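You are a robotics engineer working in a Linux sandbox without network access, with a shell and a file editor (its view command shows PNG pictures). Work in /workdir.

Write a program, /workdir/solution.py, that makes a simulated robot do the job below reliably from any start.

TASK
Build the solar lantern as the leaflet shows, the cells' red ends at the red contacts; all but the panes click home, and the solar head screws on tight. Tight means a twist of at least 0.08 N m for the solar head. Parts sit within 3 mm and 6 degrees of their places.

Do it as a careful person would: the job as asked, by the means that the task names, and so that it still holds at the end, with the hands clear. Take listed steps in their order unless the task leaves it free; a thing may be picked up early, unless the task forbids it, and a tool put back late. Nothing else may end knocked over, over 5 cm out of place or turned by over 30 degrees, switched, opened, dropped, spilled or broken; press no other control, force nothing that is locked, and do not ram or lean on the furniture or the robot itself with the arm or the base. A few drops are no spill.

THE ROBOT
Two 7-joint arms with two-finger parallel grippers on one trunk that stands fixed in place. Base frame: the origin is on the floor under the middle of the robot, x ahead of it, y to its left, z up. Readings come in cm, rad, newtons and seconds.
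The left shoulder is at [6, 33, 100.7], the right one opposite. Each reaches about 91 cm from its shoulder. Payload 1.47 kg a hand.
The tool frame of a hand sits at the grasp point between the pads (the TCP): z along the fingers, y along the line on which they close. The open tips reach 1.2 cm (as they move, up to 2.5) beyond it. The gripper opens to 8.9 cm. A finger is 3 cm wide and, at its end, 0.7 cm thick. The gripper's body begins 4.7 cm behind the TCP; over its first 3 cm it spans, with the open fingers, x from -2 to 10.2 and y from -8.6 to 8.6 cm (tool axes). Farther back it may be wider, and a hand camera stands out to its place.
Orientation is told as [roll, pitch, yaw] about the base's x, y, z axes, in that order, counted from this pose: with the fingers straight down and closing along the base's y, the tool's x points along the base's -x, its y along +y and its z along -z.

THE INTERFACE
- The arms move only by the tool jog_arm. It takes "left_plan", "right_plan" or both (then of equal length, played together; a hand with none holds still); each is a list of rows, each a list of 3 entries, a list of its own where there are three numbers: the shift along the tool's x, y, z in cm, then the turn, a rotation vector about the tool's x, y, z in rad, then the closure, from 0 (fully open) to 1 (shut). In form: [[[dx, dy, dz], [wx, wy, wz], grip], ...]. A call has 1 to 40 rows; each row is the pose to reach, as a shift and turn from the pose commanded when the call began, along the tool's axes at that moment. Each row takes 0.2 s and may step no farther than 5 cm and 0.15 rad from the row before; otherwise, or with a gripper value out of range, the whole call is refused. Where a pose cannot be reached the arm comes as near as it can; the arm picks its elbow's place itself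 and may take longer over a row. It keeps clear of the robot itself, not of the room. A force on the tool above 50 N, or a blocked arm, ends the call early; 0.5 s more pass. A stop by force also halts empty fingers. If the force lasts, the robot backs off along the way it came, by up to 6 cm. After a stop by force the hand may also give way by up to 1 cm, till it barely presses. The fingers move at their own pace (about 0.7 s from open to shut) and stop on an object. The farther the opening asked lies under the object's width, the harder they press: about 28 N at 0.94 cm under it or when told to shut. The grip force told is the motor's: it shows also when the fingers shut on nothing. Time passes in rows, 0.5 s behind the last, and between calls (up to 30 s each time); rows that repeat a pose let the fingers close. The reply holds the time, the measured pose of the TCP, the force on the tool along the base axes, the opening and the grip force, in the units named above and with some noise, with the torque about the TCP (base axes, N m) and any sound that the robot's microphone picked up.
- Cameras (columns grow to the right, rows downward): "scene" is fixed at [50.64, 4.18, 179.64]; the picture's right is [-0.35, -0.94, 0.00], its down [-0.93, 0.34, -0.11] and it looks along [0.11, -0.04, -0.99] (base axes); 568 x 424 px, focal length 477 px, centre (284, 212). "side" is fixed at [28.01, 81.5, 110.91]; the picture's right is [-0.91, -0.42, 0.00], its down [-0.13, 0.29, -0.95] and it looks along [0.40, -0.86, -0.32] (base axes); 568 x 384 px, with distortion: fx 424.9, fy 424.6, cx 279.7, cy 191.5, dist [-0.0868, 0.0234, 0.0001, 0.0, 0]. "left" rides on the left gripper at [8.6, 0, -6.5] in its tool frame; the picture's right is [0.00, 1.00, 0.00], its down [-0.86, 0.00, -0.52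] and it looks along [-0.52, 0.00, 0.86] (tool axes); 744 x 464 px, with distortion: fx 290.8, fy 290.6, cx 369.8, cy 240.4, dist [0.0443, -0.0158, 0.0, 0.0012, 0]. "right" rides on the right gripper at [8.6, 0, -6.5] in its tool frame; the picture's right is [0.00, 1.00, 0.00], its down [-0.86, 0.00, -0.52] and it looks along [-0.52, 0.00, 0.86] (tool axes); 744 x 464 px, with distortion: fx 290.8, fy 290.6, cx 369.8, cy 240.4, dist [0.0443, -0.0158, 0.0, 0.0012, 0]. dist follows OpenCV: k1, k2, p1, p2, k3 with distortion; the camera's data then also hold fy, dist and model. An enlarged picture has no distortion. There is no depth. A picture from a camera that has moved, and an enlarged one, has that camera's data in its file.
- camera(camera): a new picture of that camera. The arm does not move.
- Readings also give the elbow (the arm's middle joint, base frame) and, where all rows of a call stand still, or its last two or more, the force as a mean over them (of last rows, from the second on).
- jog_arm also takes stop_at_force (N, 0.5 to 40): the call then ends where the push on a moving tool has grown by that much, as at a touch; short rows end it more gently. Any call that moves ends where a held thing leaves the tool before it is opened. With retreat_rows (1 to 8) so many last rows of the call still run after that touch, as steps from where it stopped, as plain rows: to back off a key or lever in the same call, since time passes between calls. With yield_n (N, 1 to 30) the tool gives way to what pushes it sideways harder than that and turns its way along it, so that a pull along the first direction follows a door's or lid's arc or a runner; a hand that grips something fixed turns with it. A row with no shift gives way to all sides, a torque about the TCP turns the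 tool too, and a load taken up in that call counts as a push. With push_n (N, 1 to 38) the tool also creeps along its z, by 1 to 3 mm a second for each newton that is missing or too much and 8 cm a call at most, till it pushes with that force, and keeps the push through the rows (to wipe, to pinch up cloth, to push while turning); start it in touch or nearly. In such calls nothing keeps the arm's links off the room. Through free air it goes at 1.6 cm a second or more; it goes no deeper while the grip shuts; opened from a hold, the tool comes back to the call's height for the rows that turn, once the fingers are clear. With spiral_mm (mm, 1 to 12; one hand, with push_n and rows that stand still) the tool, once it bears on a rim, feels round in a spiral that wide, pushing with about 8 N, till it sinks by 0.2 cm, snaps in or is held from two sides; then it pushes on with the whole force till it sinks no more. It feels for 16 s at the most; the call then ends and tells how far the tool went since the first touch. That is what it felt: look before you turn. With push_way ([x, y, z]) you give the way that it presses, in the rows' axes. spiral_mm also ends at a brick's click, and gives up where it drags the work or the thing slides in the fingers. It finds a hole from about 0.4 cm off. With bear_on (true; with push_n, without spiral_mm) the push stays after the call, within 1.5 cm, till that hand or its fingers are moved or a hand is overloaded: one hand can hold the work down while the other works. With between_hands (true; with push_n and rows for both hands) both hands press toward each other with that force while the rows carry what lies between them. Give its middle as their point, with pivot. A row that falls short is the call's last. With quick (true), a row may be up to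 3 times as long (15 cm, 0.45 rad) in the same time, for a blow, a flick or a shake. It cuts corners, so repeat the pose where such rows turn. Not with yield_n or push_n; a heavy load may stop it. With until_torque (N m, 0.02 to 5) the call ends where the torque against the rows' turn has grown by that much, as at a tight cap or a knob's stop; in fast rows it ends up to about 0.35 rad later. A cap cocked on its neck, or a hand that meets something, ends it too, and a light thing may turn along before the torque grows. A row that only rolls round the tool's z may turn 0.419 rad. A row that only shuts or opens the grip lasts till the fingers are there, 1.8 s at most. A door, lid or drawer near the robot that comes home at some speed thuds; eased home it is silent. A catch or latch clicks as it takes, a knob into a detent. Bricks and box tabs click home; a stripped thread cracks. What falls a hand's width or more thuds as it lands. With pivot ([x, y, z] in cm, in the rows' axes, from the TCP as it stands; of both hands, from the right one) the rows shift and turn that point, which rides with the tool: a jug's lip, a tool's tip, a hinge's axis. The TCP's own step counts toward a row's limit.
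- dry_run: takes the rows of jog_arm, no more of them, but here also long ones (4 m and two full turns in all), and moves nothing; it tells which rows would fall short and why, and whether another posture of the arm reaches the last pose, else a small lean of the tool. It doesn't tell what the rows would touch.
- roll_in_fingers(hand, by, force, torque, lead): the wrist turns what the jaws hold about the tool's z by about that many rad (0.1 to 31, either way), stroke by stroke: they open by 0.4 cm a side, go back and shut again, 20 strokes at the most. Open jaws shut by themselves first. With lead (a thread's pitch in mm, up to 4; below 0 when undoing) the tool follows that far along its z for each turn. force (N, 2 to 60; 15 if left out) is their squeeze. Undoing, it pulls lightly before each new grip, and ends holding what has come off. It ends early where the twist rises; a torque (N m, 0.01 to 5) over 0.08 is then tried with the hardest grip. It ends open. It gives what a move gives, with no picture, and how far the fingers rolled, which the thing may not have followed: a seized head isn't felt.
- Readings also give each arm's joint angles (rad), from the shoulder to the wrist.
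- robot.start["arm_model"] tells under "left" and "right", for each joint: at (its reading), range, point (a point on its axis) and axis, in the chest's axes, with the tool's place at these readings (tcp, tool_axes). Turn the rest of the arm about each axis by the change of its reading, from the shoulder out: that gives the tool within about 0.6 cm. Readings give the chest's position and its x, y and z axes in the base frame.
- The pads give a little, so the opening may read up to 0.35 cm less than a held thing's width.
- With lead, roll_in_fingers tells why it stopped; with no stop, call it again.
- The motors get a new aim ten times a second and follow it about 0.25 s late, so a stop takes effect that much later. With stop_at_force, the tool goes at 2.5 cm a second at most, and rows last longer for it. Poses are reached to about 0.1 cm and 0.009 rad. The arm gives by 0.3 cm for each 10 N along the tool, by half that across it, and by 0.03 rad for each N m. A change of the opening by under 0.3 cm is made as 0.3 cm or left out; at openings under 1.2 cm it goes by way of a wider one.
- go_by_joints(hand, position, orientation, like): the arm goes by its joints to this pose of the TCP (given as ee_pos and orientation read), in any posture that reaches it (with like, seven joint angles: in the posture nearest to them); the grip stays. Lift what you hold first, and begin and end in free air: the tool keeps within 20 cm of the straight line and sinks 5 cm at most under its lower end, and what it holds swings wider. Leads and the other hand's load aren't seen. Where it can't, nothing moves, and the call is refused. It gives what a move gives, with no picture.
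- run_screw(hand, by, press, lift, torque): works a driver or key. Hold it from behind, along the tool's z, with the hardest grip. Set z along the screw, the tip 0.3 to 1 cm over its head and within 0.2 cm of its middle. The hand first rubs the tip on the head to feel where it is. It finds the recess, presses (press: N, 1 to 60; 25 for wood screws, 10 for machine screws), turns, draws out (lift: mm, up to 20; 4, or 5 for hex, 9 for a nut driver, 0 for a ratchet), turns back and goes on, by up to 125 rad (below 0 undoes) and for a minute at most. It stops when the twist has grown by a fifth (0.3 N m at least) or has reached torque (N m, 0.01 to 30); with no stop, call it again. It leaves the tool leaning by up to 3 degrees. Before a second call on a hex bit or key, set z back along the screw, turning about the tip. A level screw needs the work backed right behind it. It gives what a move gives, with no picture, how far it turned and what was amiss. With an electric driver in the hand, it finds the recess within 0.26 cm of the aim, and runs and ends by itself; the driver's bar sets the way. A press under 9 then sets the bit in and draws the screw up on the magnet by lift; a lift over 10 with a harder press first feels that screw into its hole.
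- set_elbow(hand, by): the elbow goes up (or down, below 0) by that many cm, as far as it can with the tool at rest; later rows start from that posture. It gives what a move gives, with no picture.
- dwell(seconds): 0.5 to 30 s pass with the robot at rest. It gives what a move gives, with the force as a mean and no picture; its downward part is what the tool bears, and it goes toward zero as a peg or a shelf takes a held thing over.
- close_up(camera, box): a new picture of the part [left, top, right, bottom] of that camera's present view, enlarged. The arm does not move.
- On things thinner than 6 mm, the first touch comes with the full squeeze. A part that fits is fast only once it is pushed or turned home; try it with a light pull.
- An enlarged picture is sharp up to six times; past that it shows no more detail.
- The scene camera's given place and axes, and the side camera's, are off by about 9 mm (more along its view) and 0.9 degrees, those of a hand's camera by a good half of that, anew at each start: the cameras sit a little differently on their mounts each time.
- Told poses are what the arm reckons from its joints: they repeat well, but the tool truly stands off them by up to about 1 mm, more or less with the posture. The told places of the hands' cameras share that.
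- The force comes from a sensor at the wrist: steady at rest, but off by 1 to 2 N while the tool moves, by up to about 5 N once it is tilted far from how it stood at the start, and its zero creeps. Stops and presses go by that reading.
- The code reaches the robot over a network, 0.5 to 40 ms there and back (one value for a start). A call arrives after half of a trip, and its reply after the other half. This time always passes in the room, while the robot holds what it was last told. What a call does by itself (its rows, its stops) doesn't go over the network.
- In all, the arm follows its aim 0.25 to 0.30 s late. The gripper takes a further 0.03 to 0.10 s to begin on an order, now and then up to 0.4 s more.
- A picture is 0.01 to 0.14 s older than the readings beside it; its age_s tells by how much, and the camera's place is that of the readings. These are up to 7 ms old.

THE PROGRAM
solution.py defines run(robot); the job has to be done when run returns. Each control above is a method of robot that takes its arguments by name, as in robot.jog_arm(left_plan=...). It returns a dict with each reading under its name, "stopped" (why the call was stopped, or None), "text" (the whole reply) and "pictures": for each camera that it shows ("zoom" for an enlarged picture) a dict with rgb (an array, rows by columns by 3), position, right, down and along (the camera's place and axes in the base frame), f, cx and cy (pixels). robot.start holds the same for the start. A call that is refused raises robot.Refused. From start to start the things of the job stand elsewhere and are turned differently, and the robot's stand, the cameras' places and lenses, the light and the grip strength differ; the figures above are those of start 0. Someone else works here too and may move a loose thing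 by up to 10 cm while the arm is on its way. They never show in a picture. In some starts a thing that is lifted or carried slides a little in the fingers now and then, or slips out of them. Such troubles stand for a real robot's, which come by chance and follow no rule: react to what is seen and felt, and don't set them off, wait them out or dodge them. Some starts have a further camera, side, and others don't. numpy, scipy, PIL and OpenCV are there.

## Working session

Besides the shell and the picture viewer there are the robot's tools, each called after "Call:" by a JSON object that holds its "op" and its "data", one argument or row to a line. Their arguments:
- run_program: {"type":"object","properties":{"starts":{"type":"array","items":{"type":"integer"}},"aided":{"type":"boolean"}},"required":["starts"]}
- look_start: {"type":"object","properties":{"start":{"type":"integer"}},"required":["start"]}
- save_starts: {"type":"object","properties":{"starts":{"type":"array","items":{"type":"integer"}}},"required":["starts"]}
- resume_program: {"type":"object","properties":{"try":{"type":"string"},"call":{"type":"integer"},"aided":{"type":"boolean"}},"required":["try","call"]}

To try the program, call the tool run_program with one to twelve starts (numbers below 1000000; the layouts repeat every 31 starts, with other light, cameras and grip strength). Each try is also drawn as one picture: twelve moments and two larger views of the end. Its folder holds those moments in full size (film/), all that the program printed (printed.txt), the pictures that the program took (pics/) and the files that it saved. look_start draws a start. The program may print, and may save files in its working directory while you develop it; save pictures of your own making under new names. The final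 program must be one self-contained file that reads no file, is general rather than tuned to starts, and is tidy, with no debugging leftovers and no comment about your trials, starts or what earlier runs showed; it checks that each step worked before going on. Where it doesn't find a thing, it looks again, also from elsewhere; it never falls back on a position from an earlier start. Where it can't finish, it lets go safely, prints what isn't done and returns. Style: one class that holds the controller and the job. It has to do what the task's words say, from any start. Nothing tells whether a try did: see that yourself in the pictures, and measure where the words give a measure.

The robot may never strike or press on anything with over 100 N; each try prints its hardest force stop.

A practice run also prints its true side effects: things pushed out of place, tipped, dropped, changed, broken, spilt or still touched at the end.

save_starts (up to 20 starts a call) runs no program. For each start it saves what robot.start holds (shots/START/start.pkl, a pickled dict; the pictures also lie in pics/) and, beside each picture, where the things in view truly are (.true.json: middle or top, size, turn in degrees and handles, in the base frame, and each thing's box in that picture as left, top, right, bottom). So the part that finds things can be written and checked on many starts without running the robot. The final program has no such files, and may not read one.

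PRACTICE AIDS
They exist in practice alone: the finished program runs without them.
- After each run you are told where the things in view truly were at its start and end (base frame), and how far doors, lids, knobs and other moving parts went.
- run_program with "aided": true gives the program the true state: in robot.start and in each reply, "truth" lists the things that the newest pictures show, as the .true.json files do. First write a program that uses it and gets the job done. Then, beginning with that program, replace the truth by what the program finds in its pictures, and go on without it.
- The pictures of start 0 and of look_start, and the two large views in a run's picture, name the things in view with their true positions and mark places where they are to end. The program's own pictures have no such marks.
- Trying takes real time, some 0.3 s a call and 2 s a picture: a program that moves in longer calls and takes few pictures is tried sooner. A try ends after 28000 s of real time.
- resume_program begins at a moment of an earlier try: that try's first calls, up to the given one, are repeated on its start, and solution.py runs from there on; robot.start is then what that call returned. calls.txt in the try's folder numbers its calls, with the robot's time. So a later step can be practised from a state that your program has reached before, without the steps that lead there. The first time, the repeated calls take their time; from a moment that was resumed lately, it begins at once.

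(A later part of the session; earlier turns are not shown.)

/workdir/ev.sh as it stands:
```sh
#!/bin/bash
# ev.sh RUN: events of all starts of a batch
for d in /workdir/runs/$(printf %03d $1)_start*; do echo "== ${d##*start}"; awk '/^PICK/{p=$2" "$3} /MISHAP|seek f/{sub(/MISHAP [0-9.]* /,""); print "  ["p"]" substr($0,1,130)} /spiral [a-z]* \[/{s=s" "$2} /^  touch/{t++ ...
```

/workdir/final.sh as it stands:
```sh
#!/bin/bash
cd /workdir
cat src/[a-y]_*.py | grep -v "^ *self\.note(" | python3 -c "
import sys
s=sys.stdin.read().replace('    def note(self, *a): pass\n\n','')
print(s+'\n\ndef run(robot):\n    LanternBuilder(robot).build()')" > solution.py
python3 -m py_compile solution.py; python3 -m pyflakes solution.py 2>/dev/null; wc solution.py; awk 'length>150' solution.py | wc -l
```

Call:
{"op": "run_program", "data": {
  "starts": [281,282,283,284,285,286,287,288,289,290,291,292]
}}

```text
start 281: the program ran to its end; ended at 757 s after 377 calls; force stops 0; side effects: none; picture: runs/070_start281/film.png
truly, at the start (base frame, cm): lantern base middle [69.4, -10.1, 75.8], turned -92.0 degrees; lantern pane middle [68.7, -31.6, 79.6], turned 34.0 degrees; lantern pane middle [71.2, -35.2, 79.6], turned 34.0 degrees; lantern pane middle [73.7, -38.8, 79.6], turned 34.0 degrees; lantern pane middle [76.2, -42.4, 79.6], turned 34.0 degrees; rechargeable cell middle [55.6, 5.4, 75.2], turned -80.0 degrees; rechargeable cell middle [59.7, 6.2, 75.2], turned -80.0 degrees; battery cover middle [56.0, -5.4, 74.9], turned 141.0 degrees; electric candle middle [83.1, -13.2, 75.7], turned 156.0 degrees; corner post middle [55.9, -28.8, 80.6], turned -88.0 degrees; corner post middle [56.1, -33.6, 80.6], turned -88.0 degrees; corner post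 middle [56.3, -38.4, 80.6], turned -88.0 degrees; corner post middle [56.5, -43.2, 80.6], turned -88.0 degrees; lantern roof middle [72.1, 7.6, 77.0], turned 9.0 degrees; solar head middle [60.5, 21.9, 75.1], turned 0.0 degrees; post holder middle [56.2, -36.0, 75.1], turned -88.0 degrees
truly, at the end (base frame, cm): lantern base middle [59.1, -6.9, 75.8], turned 155.0 degrees; lantern pane middle [63.3, -8.9, 82.7], turned 65.0 degrees; lantern pane middle [61.0, -2.7, 82.7], turned -25.0 degrees; lantern pane middle [57.2, -11.1, 82.7], turned -25.0 degrees; lantern pane middle [54.9, -5.0, 82.7], turned 65.0 degrees; rechargeable cell middle [59.8, -5.4, 76.3], turned 154.0 degrees; rechargeable cell middle [58.4, -8.3, 76.3], turned 155.0 degrees; battery cover middle [59.1, -6.9, 78.2], turned 155.0 degrees; electric candle middle [59.1, -6.9, 81.1], turned -83.0 degrees; corner post middle [65.2, -4.7, 82.1], turned -115.0 degrees; corner post middle [61.3, -13.0, 82.1], turned -115.0 degrees; corner post middle [56.9, -0.8, 82.1], turned -116.0 degrees; corner post middle [53.0, -9.1, 82.1], turned -116.0 degrees; lantern roof middle [59.1, -6.9, 90.1], turned -25.0 degrees; solar head middle [59.1, -6.9, 93.0], turned 112.0 degrees; post holder middle [56.2, -36.0, 75.1], turned -87.0 degrees
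The lantern is built.

start 282: the program ran to its end; ended at 771 s after 394 calls; force stops 0; side effects: none; picture: runs/070_start282/film.png
truly, at the start (base frame, cm): lantern base middle [71.9, -3.4, 75.8], turned -128.0 degrees; lantern pane middle [72.2, -23.2, 79.6], turned -15.0 degrees; lantern pane middle [71.0, -27.5, 79.6], turned -15.0 degrees; lantern pane middle [69.9, -31.7, 79.6], turned -15.0 degrees; lantern pane middle [68.8, -36.0, 79.6], turned -15.0 degrees; rechargeable cell middle [52.6, 14.5, 75.2], turned -76.0 degrees; rechargeable cell middle [56.7, 15.5, 75.2], turned -76.0 degrees; battery cover middle [54.3, 4.5, 74.9], turned -93.0 degrees; electric candle middle [56.9, -9.1, 75.7], turned -99.0 degrees; corner post middle [51.4, -22.5, 80.6], turned -84.0 degrees; corner post middle [51.9, -27.3, 80.6], turned -84.0 degrees; corner post middle [52.4, -32.1, 80.6], turned -84.0 degrees; corner post middle [52.9, -36.8, 80.6], turned -84.0 degrees; lantern roof middle [71.6, 14.7, 77.0], turned 19.0 degrees; solar head middle [60.5, 35.0, 75.1], turned 47.0 degrees; cell rest middle [54.6, 15.0, 74.4], turned -76.0 degrees
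truly, at the end (base frame, cm): lantern base middle [56.0, -7.8, 75.8], turned 164.0 degrees; lantern pane middle [60.5, -9.2, 82.7], turned 74.0 degrees; lantern pane middle [54.7, -12.3, 82.7], turned -16.0 degrees; lantern pane middle [57.3, -3.5, 82.7], turned -15.0 degrees; lantern pane middle [51.6, -6.7, 82.7], turned 74.0 degrees; rechargeable cell middle [56.4, -6.3, 76.3], turned 164.0 degrees; rechargeable cell middle [55.5, -9.4, 76.3], turned 164.0 degrees; battery cover middle [56.0, -7.8, 78.2], turned -106.0 degrees; electric candle middle [56.0, -7.8, 81.1], turned 70.0 degrees; corner post middle [59.1, -13.5, 82.1], turned -106.0 degrees; corner post middle [61.7, -4.7, 82.1], turned -107.0 degrees; corner post middle [50.3, -11.0, 82.1], turned -107.0 degrees; corner post middle [52.8, -2.2, 82.1], turned -107.0 degrees; lantern roof middle [56.0, -7.8, 90.1], turned -16.0 degrees; solar head middle [56.0, -7.8, 93.0], turned 173.0 degrees; post holder middle [52.2, -29.7, 75.1], turned -84.0 degrees
The lantern is built.

start 283: the program ran to its end; ended at 777 s after 387 calls; force stops 0; side effects: none; picture: runs/070_start283/film.png
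truly, at the start (base frame, cm): lantern base middle [65.9, 5.1, 75.8], turned -136.0 degrees; lantern pane middle [64.5, -15.8, 79.6], turned -1.0 degrees; lantern pane middle [64.4, -20.2, 79.6], turned -1.0 degrees; lantern pane middle [64.3, -24.6, 79.6], turned -1.0 degrees; lantern pane middle [64.2, -29.0, 79.6], turned -1.0 degrees; rechargeable cell middle [44.9, 12.6, 75.2], turned -88.0 degrees; rechargeable cell middle [49.1, 12.7, 75.2], turned -88.0 degrees; battery cover middle [46.4, -5.9, 74.9], turned -20.0 degrees; electric candle middle [47.2, 24.1, 75.7], turned -116.0 degrees; corner post middle [53.9, -26.6, 80.6], turned -98.0 degrees; corner post middle [53.3, -31.3, 80.6], turned -98.0 degrees; corner post middle [52.6, -36.1, 80.6], turned -98.0 degrees; corner post middle [52.0, -40.8, 80.6], turned -98.0 degrees; lantern roof middle [61.6, 22.9, 77.0], turned 95.0 degrees; solar head middle [49.2, 35.8, 75.1], turned -165.0 degrees; cell rest middle [47.0, 12.6, 74.4], turned -88.0 degrees
truly, at the end (base frame, cm): lantern base middle [56.0, 0.1, 75.8], turned 166.0 degrees; lantern pane middle [60.5, -1.0, 82.7], turned 77.0 degrees; lantern pane middle [54.9, -4.4, 82.7], turned -14.0 degrees; lantern pane middle [57.0, 4.6, 82.7], turned -14.0 degrees; lantern pane middle [51.5, 1.1, 82.7], turned 77.0 degrees; rechargeable cell middle [56.3, 1.7, 76.3], turned 166.0 degrees; rechargeable cell middle [55.6, -1.4, 76.3], turned 166.0 degrees; battery cover middle [56.0, 0.1, 78.2], turned -14.0 degrees; electric candle middle [56.0, 0.1, 81.1], turned 32.0 degrees; corner post middle [59.4, -5.4, 82.1], turned 166.0 degrees; corner post middle [61.5, 3.5, 82.1], turned -104.0 degrees; corner post middle [50.4, -3.3, 82.1], turned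 -104.0 degrees; corner post middle [52.6, 5.7, 82.1], turned 166.0 degrees; lantern roof middle [56.0, 0.1, 90.1], turned 77.0 degrees; solar head middle [56.0, 0.1, 93.0], turned -16.0 degrees; post holder middle [53.0, -33.7, 75.1], turned -98.0 degrees
The lantern is built.

start 284: the program ran to its end; ended at 766 s after 390 calls; force stops 0; side effects: none; picture: runs/070_start284/film.png
truly, at the start (base frame, cm): lantern base middle [73.0, -7.4, 75.8], turned -119.0 degrees; lantern pane middle [71.2, -21.2, 79.6], turned -10.0 degrees; lantern pane middle [70.4, -25.5, 79.6], turned -10.0 degrees; lantern pane middle [69.7, -29.9, 79.6], turned -10.0 degrees; lantern pane middle [68.9, -34.2, 79.6], turned -10.0 degrees; rechargeable cell middle [57.5, 14.0, 75.2], turned -88.0 degrees; rechargeable cell middle [61.7, 14.2, 75.2], turned -88.0 degrees; battery cover middle [57.5, 1.1, 74.9], turned 33.0 degrees; electric candle middle [78.4, 8.8, 75.7], turned -25.0 degrees; corner post middle [57.3, -18.0, 80.6], turned -90.0 degrees; corner post middle [57.3, -22.8, 80.6], turned -90.0 degrees; corner post middle [57.3, -27.6, 80.6], turned -90.0 degrees; corner post middle [57.3, -32.4, 80.6], turned -90.0 degrees; lantern roof middle [75.5, 25.4, 77.0], turned -13.0 degrees; solar head middle [63.8, 24.3, 75.1], turned 177.0 degrees; cell rest middle [59.6, 14.1, 74.4], turned -88.0 degrees
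truly, at the end (base frame, cm): lantern base middle [59.2, -4.0, 75.8], turned -107.0 degrees; lantern pane middle [63.7, -5.4, 82.7], turned 73.0 degrees; lantern pane middle [60.5, 0.5, 82.7], turned -17.0 degrees; lantern pane middle [57.9, -8.4, 82.7], turned -16.0 degrees; lantern pane middle [54.8, -2.6, 82.7], turned 73.0 degrees; rechargeable cell middle [57.7, -3.5, 76.3], turned -107.0 degrees; rechargeable cell middle [60.8, -4.5, 76.3], turned -107.0 degrees; battery cover middle [59.2, -4.0, 78.2], turned -17.0 degrees; electric candle middle [59.2, -4.0, 81.1], turned -159.0 degrees; corner post middle [65.0, -1.0, 82.1], turned 163.0 degrees; corner post middle [62.3, -9.7, 82.1], turned -107.0 degrees; corner post middle [56.2, 1.8, 82.1], turned -107.0 degrees; corner post middle [53.5, -7.0, 82.1], turned -107.0 degrees; lantern roof middle [59.2, -4.0, 90.1], turned -17.0 degrees; solar head middle [59.2, -4.0, 93.0], turned -59.0 degrees; post holder middle [57.3, -25.2, 75.1], turned -90.0 degrees
The lantern is built.

start 285: the program ran to its end; ended at 687 s after 340 calls; force stops 0; side effects: none; picture: runs/070_start285/film.png
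truly, at the start (base frame, cm): lantern base middle [65.2, -7.7, 75.8], turned -4.0 degrees; lantern pane middle [66.2, -22.9, 79.6], turned 11.0 degrees; lantern pane middle [67.1, -27.2, 79.6], turned 11.0 degrees; lantern pane middle [67.9, -31.5, 79.6], turned 11.0 degrees; lantern pane middle [68.8, -35.8, 79.6], turned 11.0 degrees; rechargeable cell middle [50.3, 18.8, 75.2], turned -85.0 degrees; rechargeable cell middle [54.5, 19.1, 75.2], turned -85.0 degrees; battery cover middle [47.0, 5.0, 74.9], turned -77.0 degrees; electric candle middle [65.7, 14.2, 75.7], turned -95.0 degrees; corner post middle [46.3, -19.5, 80.6], turned -74.0 degrees; corner post middle [47.6, -24.1, 80.6], turned -74.0 degrees; corner post middle [49.0, -28.7, 80.6], turned -74.0 degrees; corner post middle [50.3, -33.4, 80.6], turned -74.0 degrees; lantern roof middle [68.2, 29.9, 77.0], turned 73.0 degrees; solar head middle [49.2, 31.8, 75.1], turned 111.0 degrees; post holder middle [48.3, -26.4, 75.1], turned -74.0 degrees
truly, at the end (base frame, cm): lantern base middle [57.9, -5.8, 75.8], turned -11.0 degrees; lantern pane middle [62.4, -6.7, 82.7], turned 80.0 degrees; lantern pane middle [58.7, -1.3, 82.7], turned -10.0 degrees; lantern pane middle [57.1, -10.4, 82.7], turned -10.0 degrees; lantern pane middle [53.4, -5.0, 82.7], turned 80.0 degrees; rechargeable cell middle [57.6, -7.4, 76.3], turned -11.0 degrees; rechargeable cell middle [58.2, -4.3, 76.3], turned -11.0 degrees; battery cover middle [57.9, -5.8, 78.2], turned -101.0 degrees; electric candle middle [57.9, -5.8, 81.1], turned 57.0 degrees; corner post middle [63.2, -2.2, 82.1], turned -101.0 degrees; corner post middle [61.5, -11.2, 82.1], turned -101.0 degrees; corner post middle [54.2, -0.4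, 82.1], turned -101.0 degrees; corner post middle [52.5, -9.5, 82.1], turned -101.0 degrees; lantern roof middle [57.9, -5.8, 90.1], turned -11.0 degrees; solar head middle [57.9, -5.8, 93.0], turned -122.0 degrees; post holder middle [48.3, -26.4, 75.1], turned -74.0 degrees
The lantern is built.

start 286: the program ran to its end; ended at 760 s after 384 calls; force stops 0; side effects: none; picture: runs/070_start286/film.png
truly, at the start (base frame, cm): lantern base middle [67.5, -7.0, 75.8], turned -7.0 degrees; lantern pane middle [66.6, -20.9, 79.6], turned -1.0 degrees; lantern pane middle [66.6, -25.3, 79.6], turned -1.0 degrees; lantern pane middle [66.5, -29.7, 79.6], turned -1.0 degrees; lantern pane middle [66.4, -34.1, 79.6], turned -1.0 degrees; rechargeable cell middle [44.5, 17.6, 75.2], turned -76.0 degrees; rechargeable cell middle [48.6, 18.6, 75.2], turned -76.0 degrees; battery cover middle [47.8, -3.3, 74.9], turned 118.0 degrees; electric candle middle [54.9, 12.5, 75.7], turned 67.0 degrees; corner post middle [46.3, -24.3, 80.6], turned -52.0 degrees; corner post middle [49.3, -28.1, 80.6], turned -52.0 degrees; corner post middle [52.3, -31.9, 80.6], turned -52.0 degrees; corner post middle [55.2, -35.6, 80.6], turned -52.0 degrees; lantern roof middle [68.0, 22.1, 77.0], turned 105.0 degrees; solar head middle [63.1, 9.3, 75.1], turned -161.0 degrees; post holder middle [50.8, -30.0, 75.1], turned -52.0 degrees
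truly, at the end (base frame, cm): lantern base middle [58.1, -5.7, 75.8], turned -11.0 degrees; lantern pane middle [62.6, -6.6, 82.7], turned 79.0 degrees; lantern pane middle [57.2, -10.2, 82.7], turned -11.0 degrees; lantern pane middle [58.9, -1.2, 82.7], turned -11.0 degrees; lantern pane middle [53.5, -4.9, 82.7], turned 79.0 degrees; rechargeable cell middle [57.8, -7.3, 76.3], turned -12.0 degrees; rechargeable cell middle [58.4, -4.2, 76.3], turned -11.0 degrees; battery cover middle [58.1, -5.7, 78.2], turned 79.0 degrees; electric candle middle [58.1, -5.7, 81.1], turned -144.0 degrees; corner post middle [61.7, -11.1, 82.1], turned -11.0 degrees; corner post middle [63.5, -2.1, 82.1], turned -12.0 degrees; corner post middle [52.7, -9.4, 82.1], turned -11.0 degrees; corner post middle [54.4, -0.3, 82.1], turned -101.0 degrees; lantern roof middle [58.1, -5.7, 90.1], turned 79.0 degrees; solar head middle [58.1, -5.7, 93.0], turned -6.0 degrees; post holder middle [50.8, -30.0, 75.1], turned -52.0 degrees
The lantern is built.

start 287: the program ran to its end; ended at 718 s after 362 calls; force stops 0; side effects: none; picture: runs/070_start287/film.png
truly, at the start (base frame, cm): lantern base middle [58.5, -1.7, 75.8], turned -93.0 degrees; lantern pane middle [58.1, -20.7, 79.6], turned 1.0 degrees; lantern pane middle [58.2, -25.1, 79.6], turned 1.0 degrees; lantern pane middle [58.2, -29.5, 79.6], turned 1.0 degrees; lantern pane middle [58.3, -33.9, 79.6], turned 1.0 degrees; rechargeable cell middle [45.5, 19.6, 75.2], turned -107.0 degrees; rechargeable cell middle [49.5, 18.4, 75.2], turned -107.0 degrees; battery cover middle [45.2, -2.2, 74.9], turned 65.0 degrees; electric candle middle [58.1, -13.8, 75.7], turned 9.0 degrees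; corner post middle [46.5, -16.5, 80.6], turned -89.0 degrees; corner post middle [46.6, -21.3, 80.6], turned -89.0 degrees; corner post middle [46.6, -26.1, 80.6], turned -89.0 degrees; corner post middle [46.7, -30.9, 80.6], turned -89.0 degrees; lantern roof middle [69.7, 15.3, 77.0], turned 94.0 degrees; solar head middle [57.7, 30.2, 75.1], turned 175.0 degrees; post holder middle [46.6, -23.7, 75.1], turned -89.0 degrees
truly, at the end (base frame, cm): lantern base middle [58.5, -1.5, 75.8], turned -110.0 degrees; lantern pane middle [62.8, -3.1, 82.7], turned 69.0 degrees; lantern pane middle [60.1, 2.9, 82.7], turned -20.0 degrees; lantern pane middle [56.9, -5.8, 82.7], turned -21.0 degrees; lantern pane middle [54.1, 0.1, 82.7], turned 70.0 degrees; rechargeable cell middle [60.0, -2.0, 76.3], turned -111.0 degrees; rechargeable cell middle [57.0, -0.9, 76.3], turned -110.0 degrees; battery cover middle [58.5, -1.5, 78.2], turned 70.0 degrees; electric candle middle [58.5, -1.5, 81.1], turned 79.0 degrees; corner post middle [64.4, 1.2, 82.1], turned 160.0 degrees; corner post middle [61.2, -7.4, 82.1], turned 159.0 degrees; corner post middle [55.8, 4.4, 82.1], turned -110.0 degrees; corner post middle [52.6, -4.2, 82.1], turned -110.0 degrees; lantern roof middle [58.5, -1.5, 90.1], turned 70.0 degrees; solar head middle [58.5, -1.5, 93.0], turned -47.0 degrees; post holder middle [46.6, -23.7, 75.1], turned -89.0 degrees
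The lantern is built.

start 288: the program ran to its end; ended at 786 s after 399 calls; force stops 0; side effects: none; picture: runs/070_start288/film.png
truly, at the start (base frame, cm): lantern base middle [67.9, 7.9, 75.8], turned -25.0 degrees; lantern pane middle [62.5, -19.6, 79.6], turned -1.0 degrees; lantern pane middle [62.4, -24.0, 79.6], turned -1.0 degrees; lantern pane middle [62.3, -28.4, 79.6], turned -1.0 degrees; lantern pane middle [62.2, -32.8, 79.6], turned -1.0 degrees; rechargeable cell middle [49.7, 12.0, 75.2], turned -86.0 degrees; rechargeable cell middle [53.9, 12.3, 75.2], turned -86.0 degrees; battery cover middle [50.9, -5.2, 74.9], turned -77.0 degrees; electric candle middle [61.6, -9.3, 75.7], turned 69.0 degrees; corner post middle [51.3, -22.2, 80.6], turned -92.0 degrees; corner post middle [51.2, -26.9, 80.6], turned -92.0 degrees; corner post middle [51.0, -31.7, 80.6], turned -92.0 degrees; corner post middle [50.9, -36.5, 80.6], turned -92.0 degrees; lantern roof middle [69.0, 35.3, 77.0], turned -13.0 degrees; solar head middle [51.5, 22.8, 75.1], turned 119.0 degrees; cell rest middle [51.8, 12.2, 74.4], turned -86.0 degrees
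truly, at the end (base frame, cm): lantern base middle [57.9, -3.6, 75.8], turned -14.0 degrees; lantern pane middle [62.4, -4.7, 82.7], turned 76.0 degrees; lantern pane middle [59.0, 0.8, 82.7], turned -14.0 degrees; lantern pane middle [56.8, -8.1, 82.7], turned -14.0 degrees; lantern pane middle [53.5, -2.5, 82.7], turned 76.0 degrees; rechargeable cell middle [57.6, -5.2, 76.3], turned -14.0 degrees; rechargeable cell middle [58.3, -2.1, 76.3], turned -15.0 degrees; battery cover middle [57.9, -3.6, 78.2], turned -104.0 degrees; electric candle middle [57.9, -3.6, 81.1], turned 66.0 degrees; corner post middle [63.5, -0.3, 82.1], turned 166.0 degrees; corner post middle [61.3, -9.2, 82.1], turned -104.0 degrees; corner post middle [54.6, 2.0, 82.1], turned -104.0 degrees; corner post middle [52.4, -7.0, 82.1], turned -104.0 degrees; lantern roof middle [57.9, -3.6, 90.1], turned -104.0 degrees; solar head middle [57.9, -3.6, 93.0], turned -93.0 degrees; post holder middle [51.1, -29.3, 75.1], turned -92.0 degrees
The lantern is built.

start 289: the program ran to its end; ended at 797 s after 401 calls; force stops 0; side effects: none; picture: runs/070_start289/film.png
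truly, at the start (base frame, cm): lantern base middle [61.7, -6.3, 75.8], turned 79.0 degrees; lantern pane middle [62.2, -24.0, 79.6], turned -9.0 degrees; lantern pane middle [61.5, -28.3, 79.6], turned -9.0 degrees; lantern pane middle [60.8, -32.7, 79.6], turned -9.0 degrees; lantern pane middle [60.2, -37.0, 79.6], turned -9.0 degrees; rechargeable cell middle [44.3, 16.0, 75.2], turned -81.0 degrees; rechargeable cell middle [48.5, 16.6, 75.2], turned -81.0 degrees; battery cover middle [45.1, 5.7, 74.9], turned 167.0 degrees; electric candle middle [44.9, -9.6, 75.7], turned -18.0 degrees; corner post middle [47.3, -18.4, 80.6], turned -91.0 degrees; corner post middle [47.2, -23.2, 80.6], turned -91.0 degrees; corner post middle [47.1, -28.0, 80.6], turned -91.0 degrees; corner post middle [47.1, -32.8, 80.6], turned -91.0 degrees; lantern roof middle [64.1, 15.3, 77.0], turned -26.0 degrees; solar head middle [64.1, 29.1, 75.1], turned -93.0 degrees; cell rest middle [46.4, 16.3, 74.4], turned -81.0 degrees
truly, at the end (base frame, cm): lantern base middle [58.0, -5.6, 75.8], turned -18.0 degrees; lantern pane middle [62.4, -7.0, 82.7], turned 73.0 degrees; lantern pane middle [56.7, -10.0, 82.7], turned -18.0 degrees; lantern pane middle [59.4, -1.2, 82.7], turned -18.0 degrees; lantern pane middle [53.6, -4.2, 82.7], turned 72.0 degrees; rechargeable cell middle [58.5, -4.1, 76.3], turned -18.0 degrees; rechargeable cell middle [57.6, -7.2, 76.3], turned -17.0 degrees; battery cover middle [58.0, -5.6, 78.2], turned 162.0 degrees; electric candle middle [58.0, -5.6, 81.1], turned -140.0 degrees; corner post middle [61.0, -11.4, 82.1], turned 163.0 degrees; corner post middle [63.8, -2.7, 82.1], turned -108.0 degrees; corner post middle [52.2, -8.6, 82.1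], turned -108.0 degrees; corner post middle [55.1, 0.2, 82.1], turned -107.0 degrees; lantern roof middle [58.0, -5.6, 90.1], turned -108.0 degrees; solar head middle [58.0, -5.6, 93.0], turned 30.0 degrees; post holder middle [47.1, -25.6, 75.1], turned -91.0 degrees
The lantern is built.

start 290: the program ran to its end; ended at 732 s after 343 calls; force stops 0; side effects: none; picture: runs/070_start290/film.png
truly, at the start (base frame, cm): lantern base middle [54.9, 0.8, 75.8], turned 55.0 degrees; lantern pane middle [59.3, -19.9, 79.6], turned -5.0 degrees; lantern pane middle [58.9, -24.2, 79.6], turned -5.0 degrees; lantern pane middle [58.5, -28.6, 79.6], turned -5.0 degrees; lantern pane middle [58.2, -33.0, 79.6], turned -5.0 degrees; rechargeable cell middle [37.9, 12.3, 75.2], turned -91.0 degrees; rechargeable cell middle [42.1, 12.2, 75.2], turned -91.0 degrees; battery cover middle [40.7, -0.8, 74.9], turned -89.0 degrees; electric candle middle [38.7, -10.0, 75.7], turned -97.0 degrees; corner post middle [42.9, -24.7, 80.6], turned -119.0 degrees; corner post middle [40.6, -28.9, 80.6], turned -119.0 degrees; corner post middle [38.2, -33.1, 80.6], turned -119.0 degrees; corner post middle [35.9, -37.3, 80.6], turned -119.0 degrees; lantern roof middle [57.8, 24.7, 77.0], turned -115.0 degrees; solar head middle [41.5, 25.6, 75.1], turned -18.0 degrees; cell rest middle [40.0, 12.3, 74.4], turned -91.0 degrees
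truly, at the end (base frame, cm): lantern base middle [54.9, 1.3, 75.8], turned 35.0 degrees; lantern pane middle [57.6, -2.5, 82.7], turned 35.0 degrees; lantern pane middle [58.5, 3.9, 82.7], turned -55.0 degrees; lantern pane middle [51.1, -1.4, 82.7], turned -55.0 degrees; lantern pane middle [52.2, 5.0, 82.7], turned 35.0 degrees; rechargeable cell middle [55.8, -0.1, 76.3], turned 35.0 degrees; rechargeable cell middle [54.0, 2.5, 76.3], turned 35.0 degrees; battery cover middle [54.9, 1.3, 78.2], turned -145.0 degrees; electric candle middle [54.9, 1.3, 81.1], turned -122.0 degrees; corner post middle [61.3, 0.2, 82.1], turned -145.0 degrees; corner post middle [53.8, -5.2, 82.1], turned -145.0 degrees; corner post middle [56.0, 7.7, 82.1], turned -145.0 degrees; corner post middle [48.5, 2.4, 82.1], turned -55.0 degrees; lantern roof middle [54.9, 1.3, 90.1], turned -145.0 degrees; solar head middle [54.9, 1.3, 93.0], turned 123.0 degrees; post holder middle [39.4, -31.0, 75.1], turned -119.0 degrees
The lantern is built.

start 291: the program ran to its end; ended at 702 s after 336 calls; force stops 0; side effects: none; picture: runs/070_start291/film.png
truly, at the start (base frame, cm): lantern base middle [52.2, -9.3, 75.8], turned -12.0 degrees; lantern pane middle [49.8, -24.1, 79.6], turned 10.0 degrees; lantern pane middle [50.6, -28.4, 79.6], turned 10.0 degrees; lantern pane middle [51.4, -32.8, 79.6], turned 10.0 degrees; lantern pane middle [52.2, -37.1, 79.6], turned 10.0 degrees; rechargeable cell middle [35.2, 15.2, 75.2], turned -101.0 degrees; rechargeable cell middle [39.3, 14.3, 75.2], turned -101.0 degrees; battery cover middle [36.3, -0.2, 74.9], turned -2.0 degrees; electric candle middle [55.7, 5.4, 75.7], turned -51.0 degrees;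 corner post middle [36.1, -22.2, 80.6], turned -90.0 degrees; corner post middle [36.2, -27.0, 80.6], turned -90.0 degrees; corner post middle [36.2, -31.8, 80.6], turned -90.0 degrees; corner post middle [36.2, -36.6, 80.6], turned -90.0 degrees; lantern roof middle [61.4, 20.0, 77.0], turned -78.0 degrees; solar head middle [38.2, 27.1, 75.1], turned -74.0 degrees; post holder middle [36.2, -29.4, 75.1], turned -90.0 degrees
truly, at the end (base frame, cm): lantern base middle [52.2, -9.3, 75.8], turned -26.0 degrees; lantern pane middle [56.4, -11.4, 82.7], turned 64.0 degrees; lantern pane middle [54.2, -5.1, 82.7], turned -26.0 degrees; lantern pane middle [50.2, -13.4, 82.7], turned -26.0 degrees; lantern pane middle [48.2, -7.3, 82.7], turned 64.0 degrees; rechargeable cell middle [53.0, -7.9, 76.3], turned -26.0 degrees; rechargeable cell middle [51.5, -10.8, 76.3], turned -26.0 degrees; battery cover middle [52.2, -9.3, 78.2], turned -26.0 degrees; electric candle middle [52.2, -9.3, 81.1], turned 63.0 degrees; corner post middle [58.4, -7.2, 82.1], turned -26.0 degrees; corner post middle [54.3, -15.5, 82.1], turned 154.0 degrees; corner post middle [50.1, -3.2, 82.1], turned -26.0 degrees; corner post middle [46.1, -11.4, 82.1], turned -116.0 degrees; lantern roof middle [52.2, -9.3, 90.1], turned -116.0 degrees; solar head middle [52.2, -9.3, 93.0], turned 60.0 degrees; post holder middle [36.2, -29.4, 75.1], turned -90.0 degrees
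The lantern is built.

start 292: the program ran to its end; ended at 733 s after 372 calls; force stops 0; side effects: none; picture: runs/070_start292/film.png
truly, at the start (base frame, cm): lantern base middle [67.2, -6.4, 75.8], turned -46.0 degrees; lantern pane middle [71.9, -23.7, 79.6], turned 17.0 degrees; lantern pane middle [73.2, -27.9, 79.6], turned 17.0 degrees; lantern pane middle [74.5, -32.1, 79.6], turned 17.0 degrees; lantern pane middle [75.9, -36.3, 79.6], turned 17.0 degrees; rechargeable cell middle [55.9, 17.2, 75.2], turned -61.0 degrees; rechargeable cell middle [59.5, 19.2, 75.2], turned -61.0 degrees; battery cover middle [67.8, 36.8, 74.9], turned 64.0 degrees; electric candle middle [53.9, -4.2, 75.7], turned 78.0 degrees; corner post middle [53.8, -21.3, 80.6], turned -73.0 degrees; corner post middle [55.2, -25.8, 80.6], turned -73.0 degrees; corner post middle [56.7, -30.4, 80.6], turned -73.0 degrees; corner post middle [58.1, -35.0, 80.6], turned -73.0 degrees; lantern roof middle [72.7, 14.8, 77.0], turned -63.0 degrees; solar head middle [51.2, 29.5, 75.1], turned 107.0 degrees; cell rest middle [57.7, 18.2, 74.4], turned -61.0 degrees
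truly, at the end (base frame, cm): lantern base middle [57.9, -5.9, 75.8], turned -19.0 degrees; lantern pane middle [62.3, -7.3, 82.7], turned 71.0 degrees; lantern pane middle [56.4, -10.2, 82.7], turned -19.0 degrees; lantern pane middle [59.3, -1.6, 82.7], turned -19.0 degrees; lantern pane middle [53.5, -4.4, 82.7], turned 71.0 degrees; rechargeable cell middle [58.4, -4.4, 76.3], turned -20.0 degrees; rechargeable cell middle [57.4, -7.4, 76.3], turned -19.0 degrees; battery cover middle [57.9, -5.9, 78.2], turned -19.0 degrees; electric candle middle [57.9, -5.9, 81.1], turned 143.0 degrees; corner post middle [60.7, -11.7, 82.1], turned -109.0 degrees; corner post middle [63.7, -3.1, 82.1], turned -109.0 degrees; corner post middle [52.0, -8.7, 82.1], turned -19.0 degrees; corner post middle [55.1, 0.0, 82.1], turned -109.0 degrees; lantern roof middle [57.9, -5.9, 90.1], turned -109.0 degrees; solar head middle [57.9, -5.9, 93.0], turned -136.0 degrees; post holder middle [55.9, -28.1, 75.1], turned -72.0 degrees
The lantern is built.
```

```bash
cd /workdir && ./ev.sh 70 2>&1 | grep -v "touches\|seek f" | cut -c1-110 | tr '\n' ' '; echo; ./final.sh && cmp solution.py final_v2.py && echo "identical to the build of batch 068"
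```

```text
== 281 == 282   [base right]  the base is not where it was == 283 == 284 == 285 == 286 == 287 == 288   [base left]  stopped in row 4 (left hand): the held thing left the tool; the commanded pose is now the measu == 289   [roof left]  stopped in row 6 (left hand): the held thing left the tool; the commanded pose is now the measu == 290 == 291 == 292 
  1872  12732 102607 solution.py
0
identical to the build of batch 068
```

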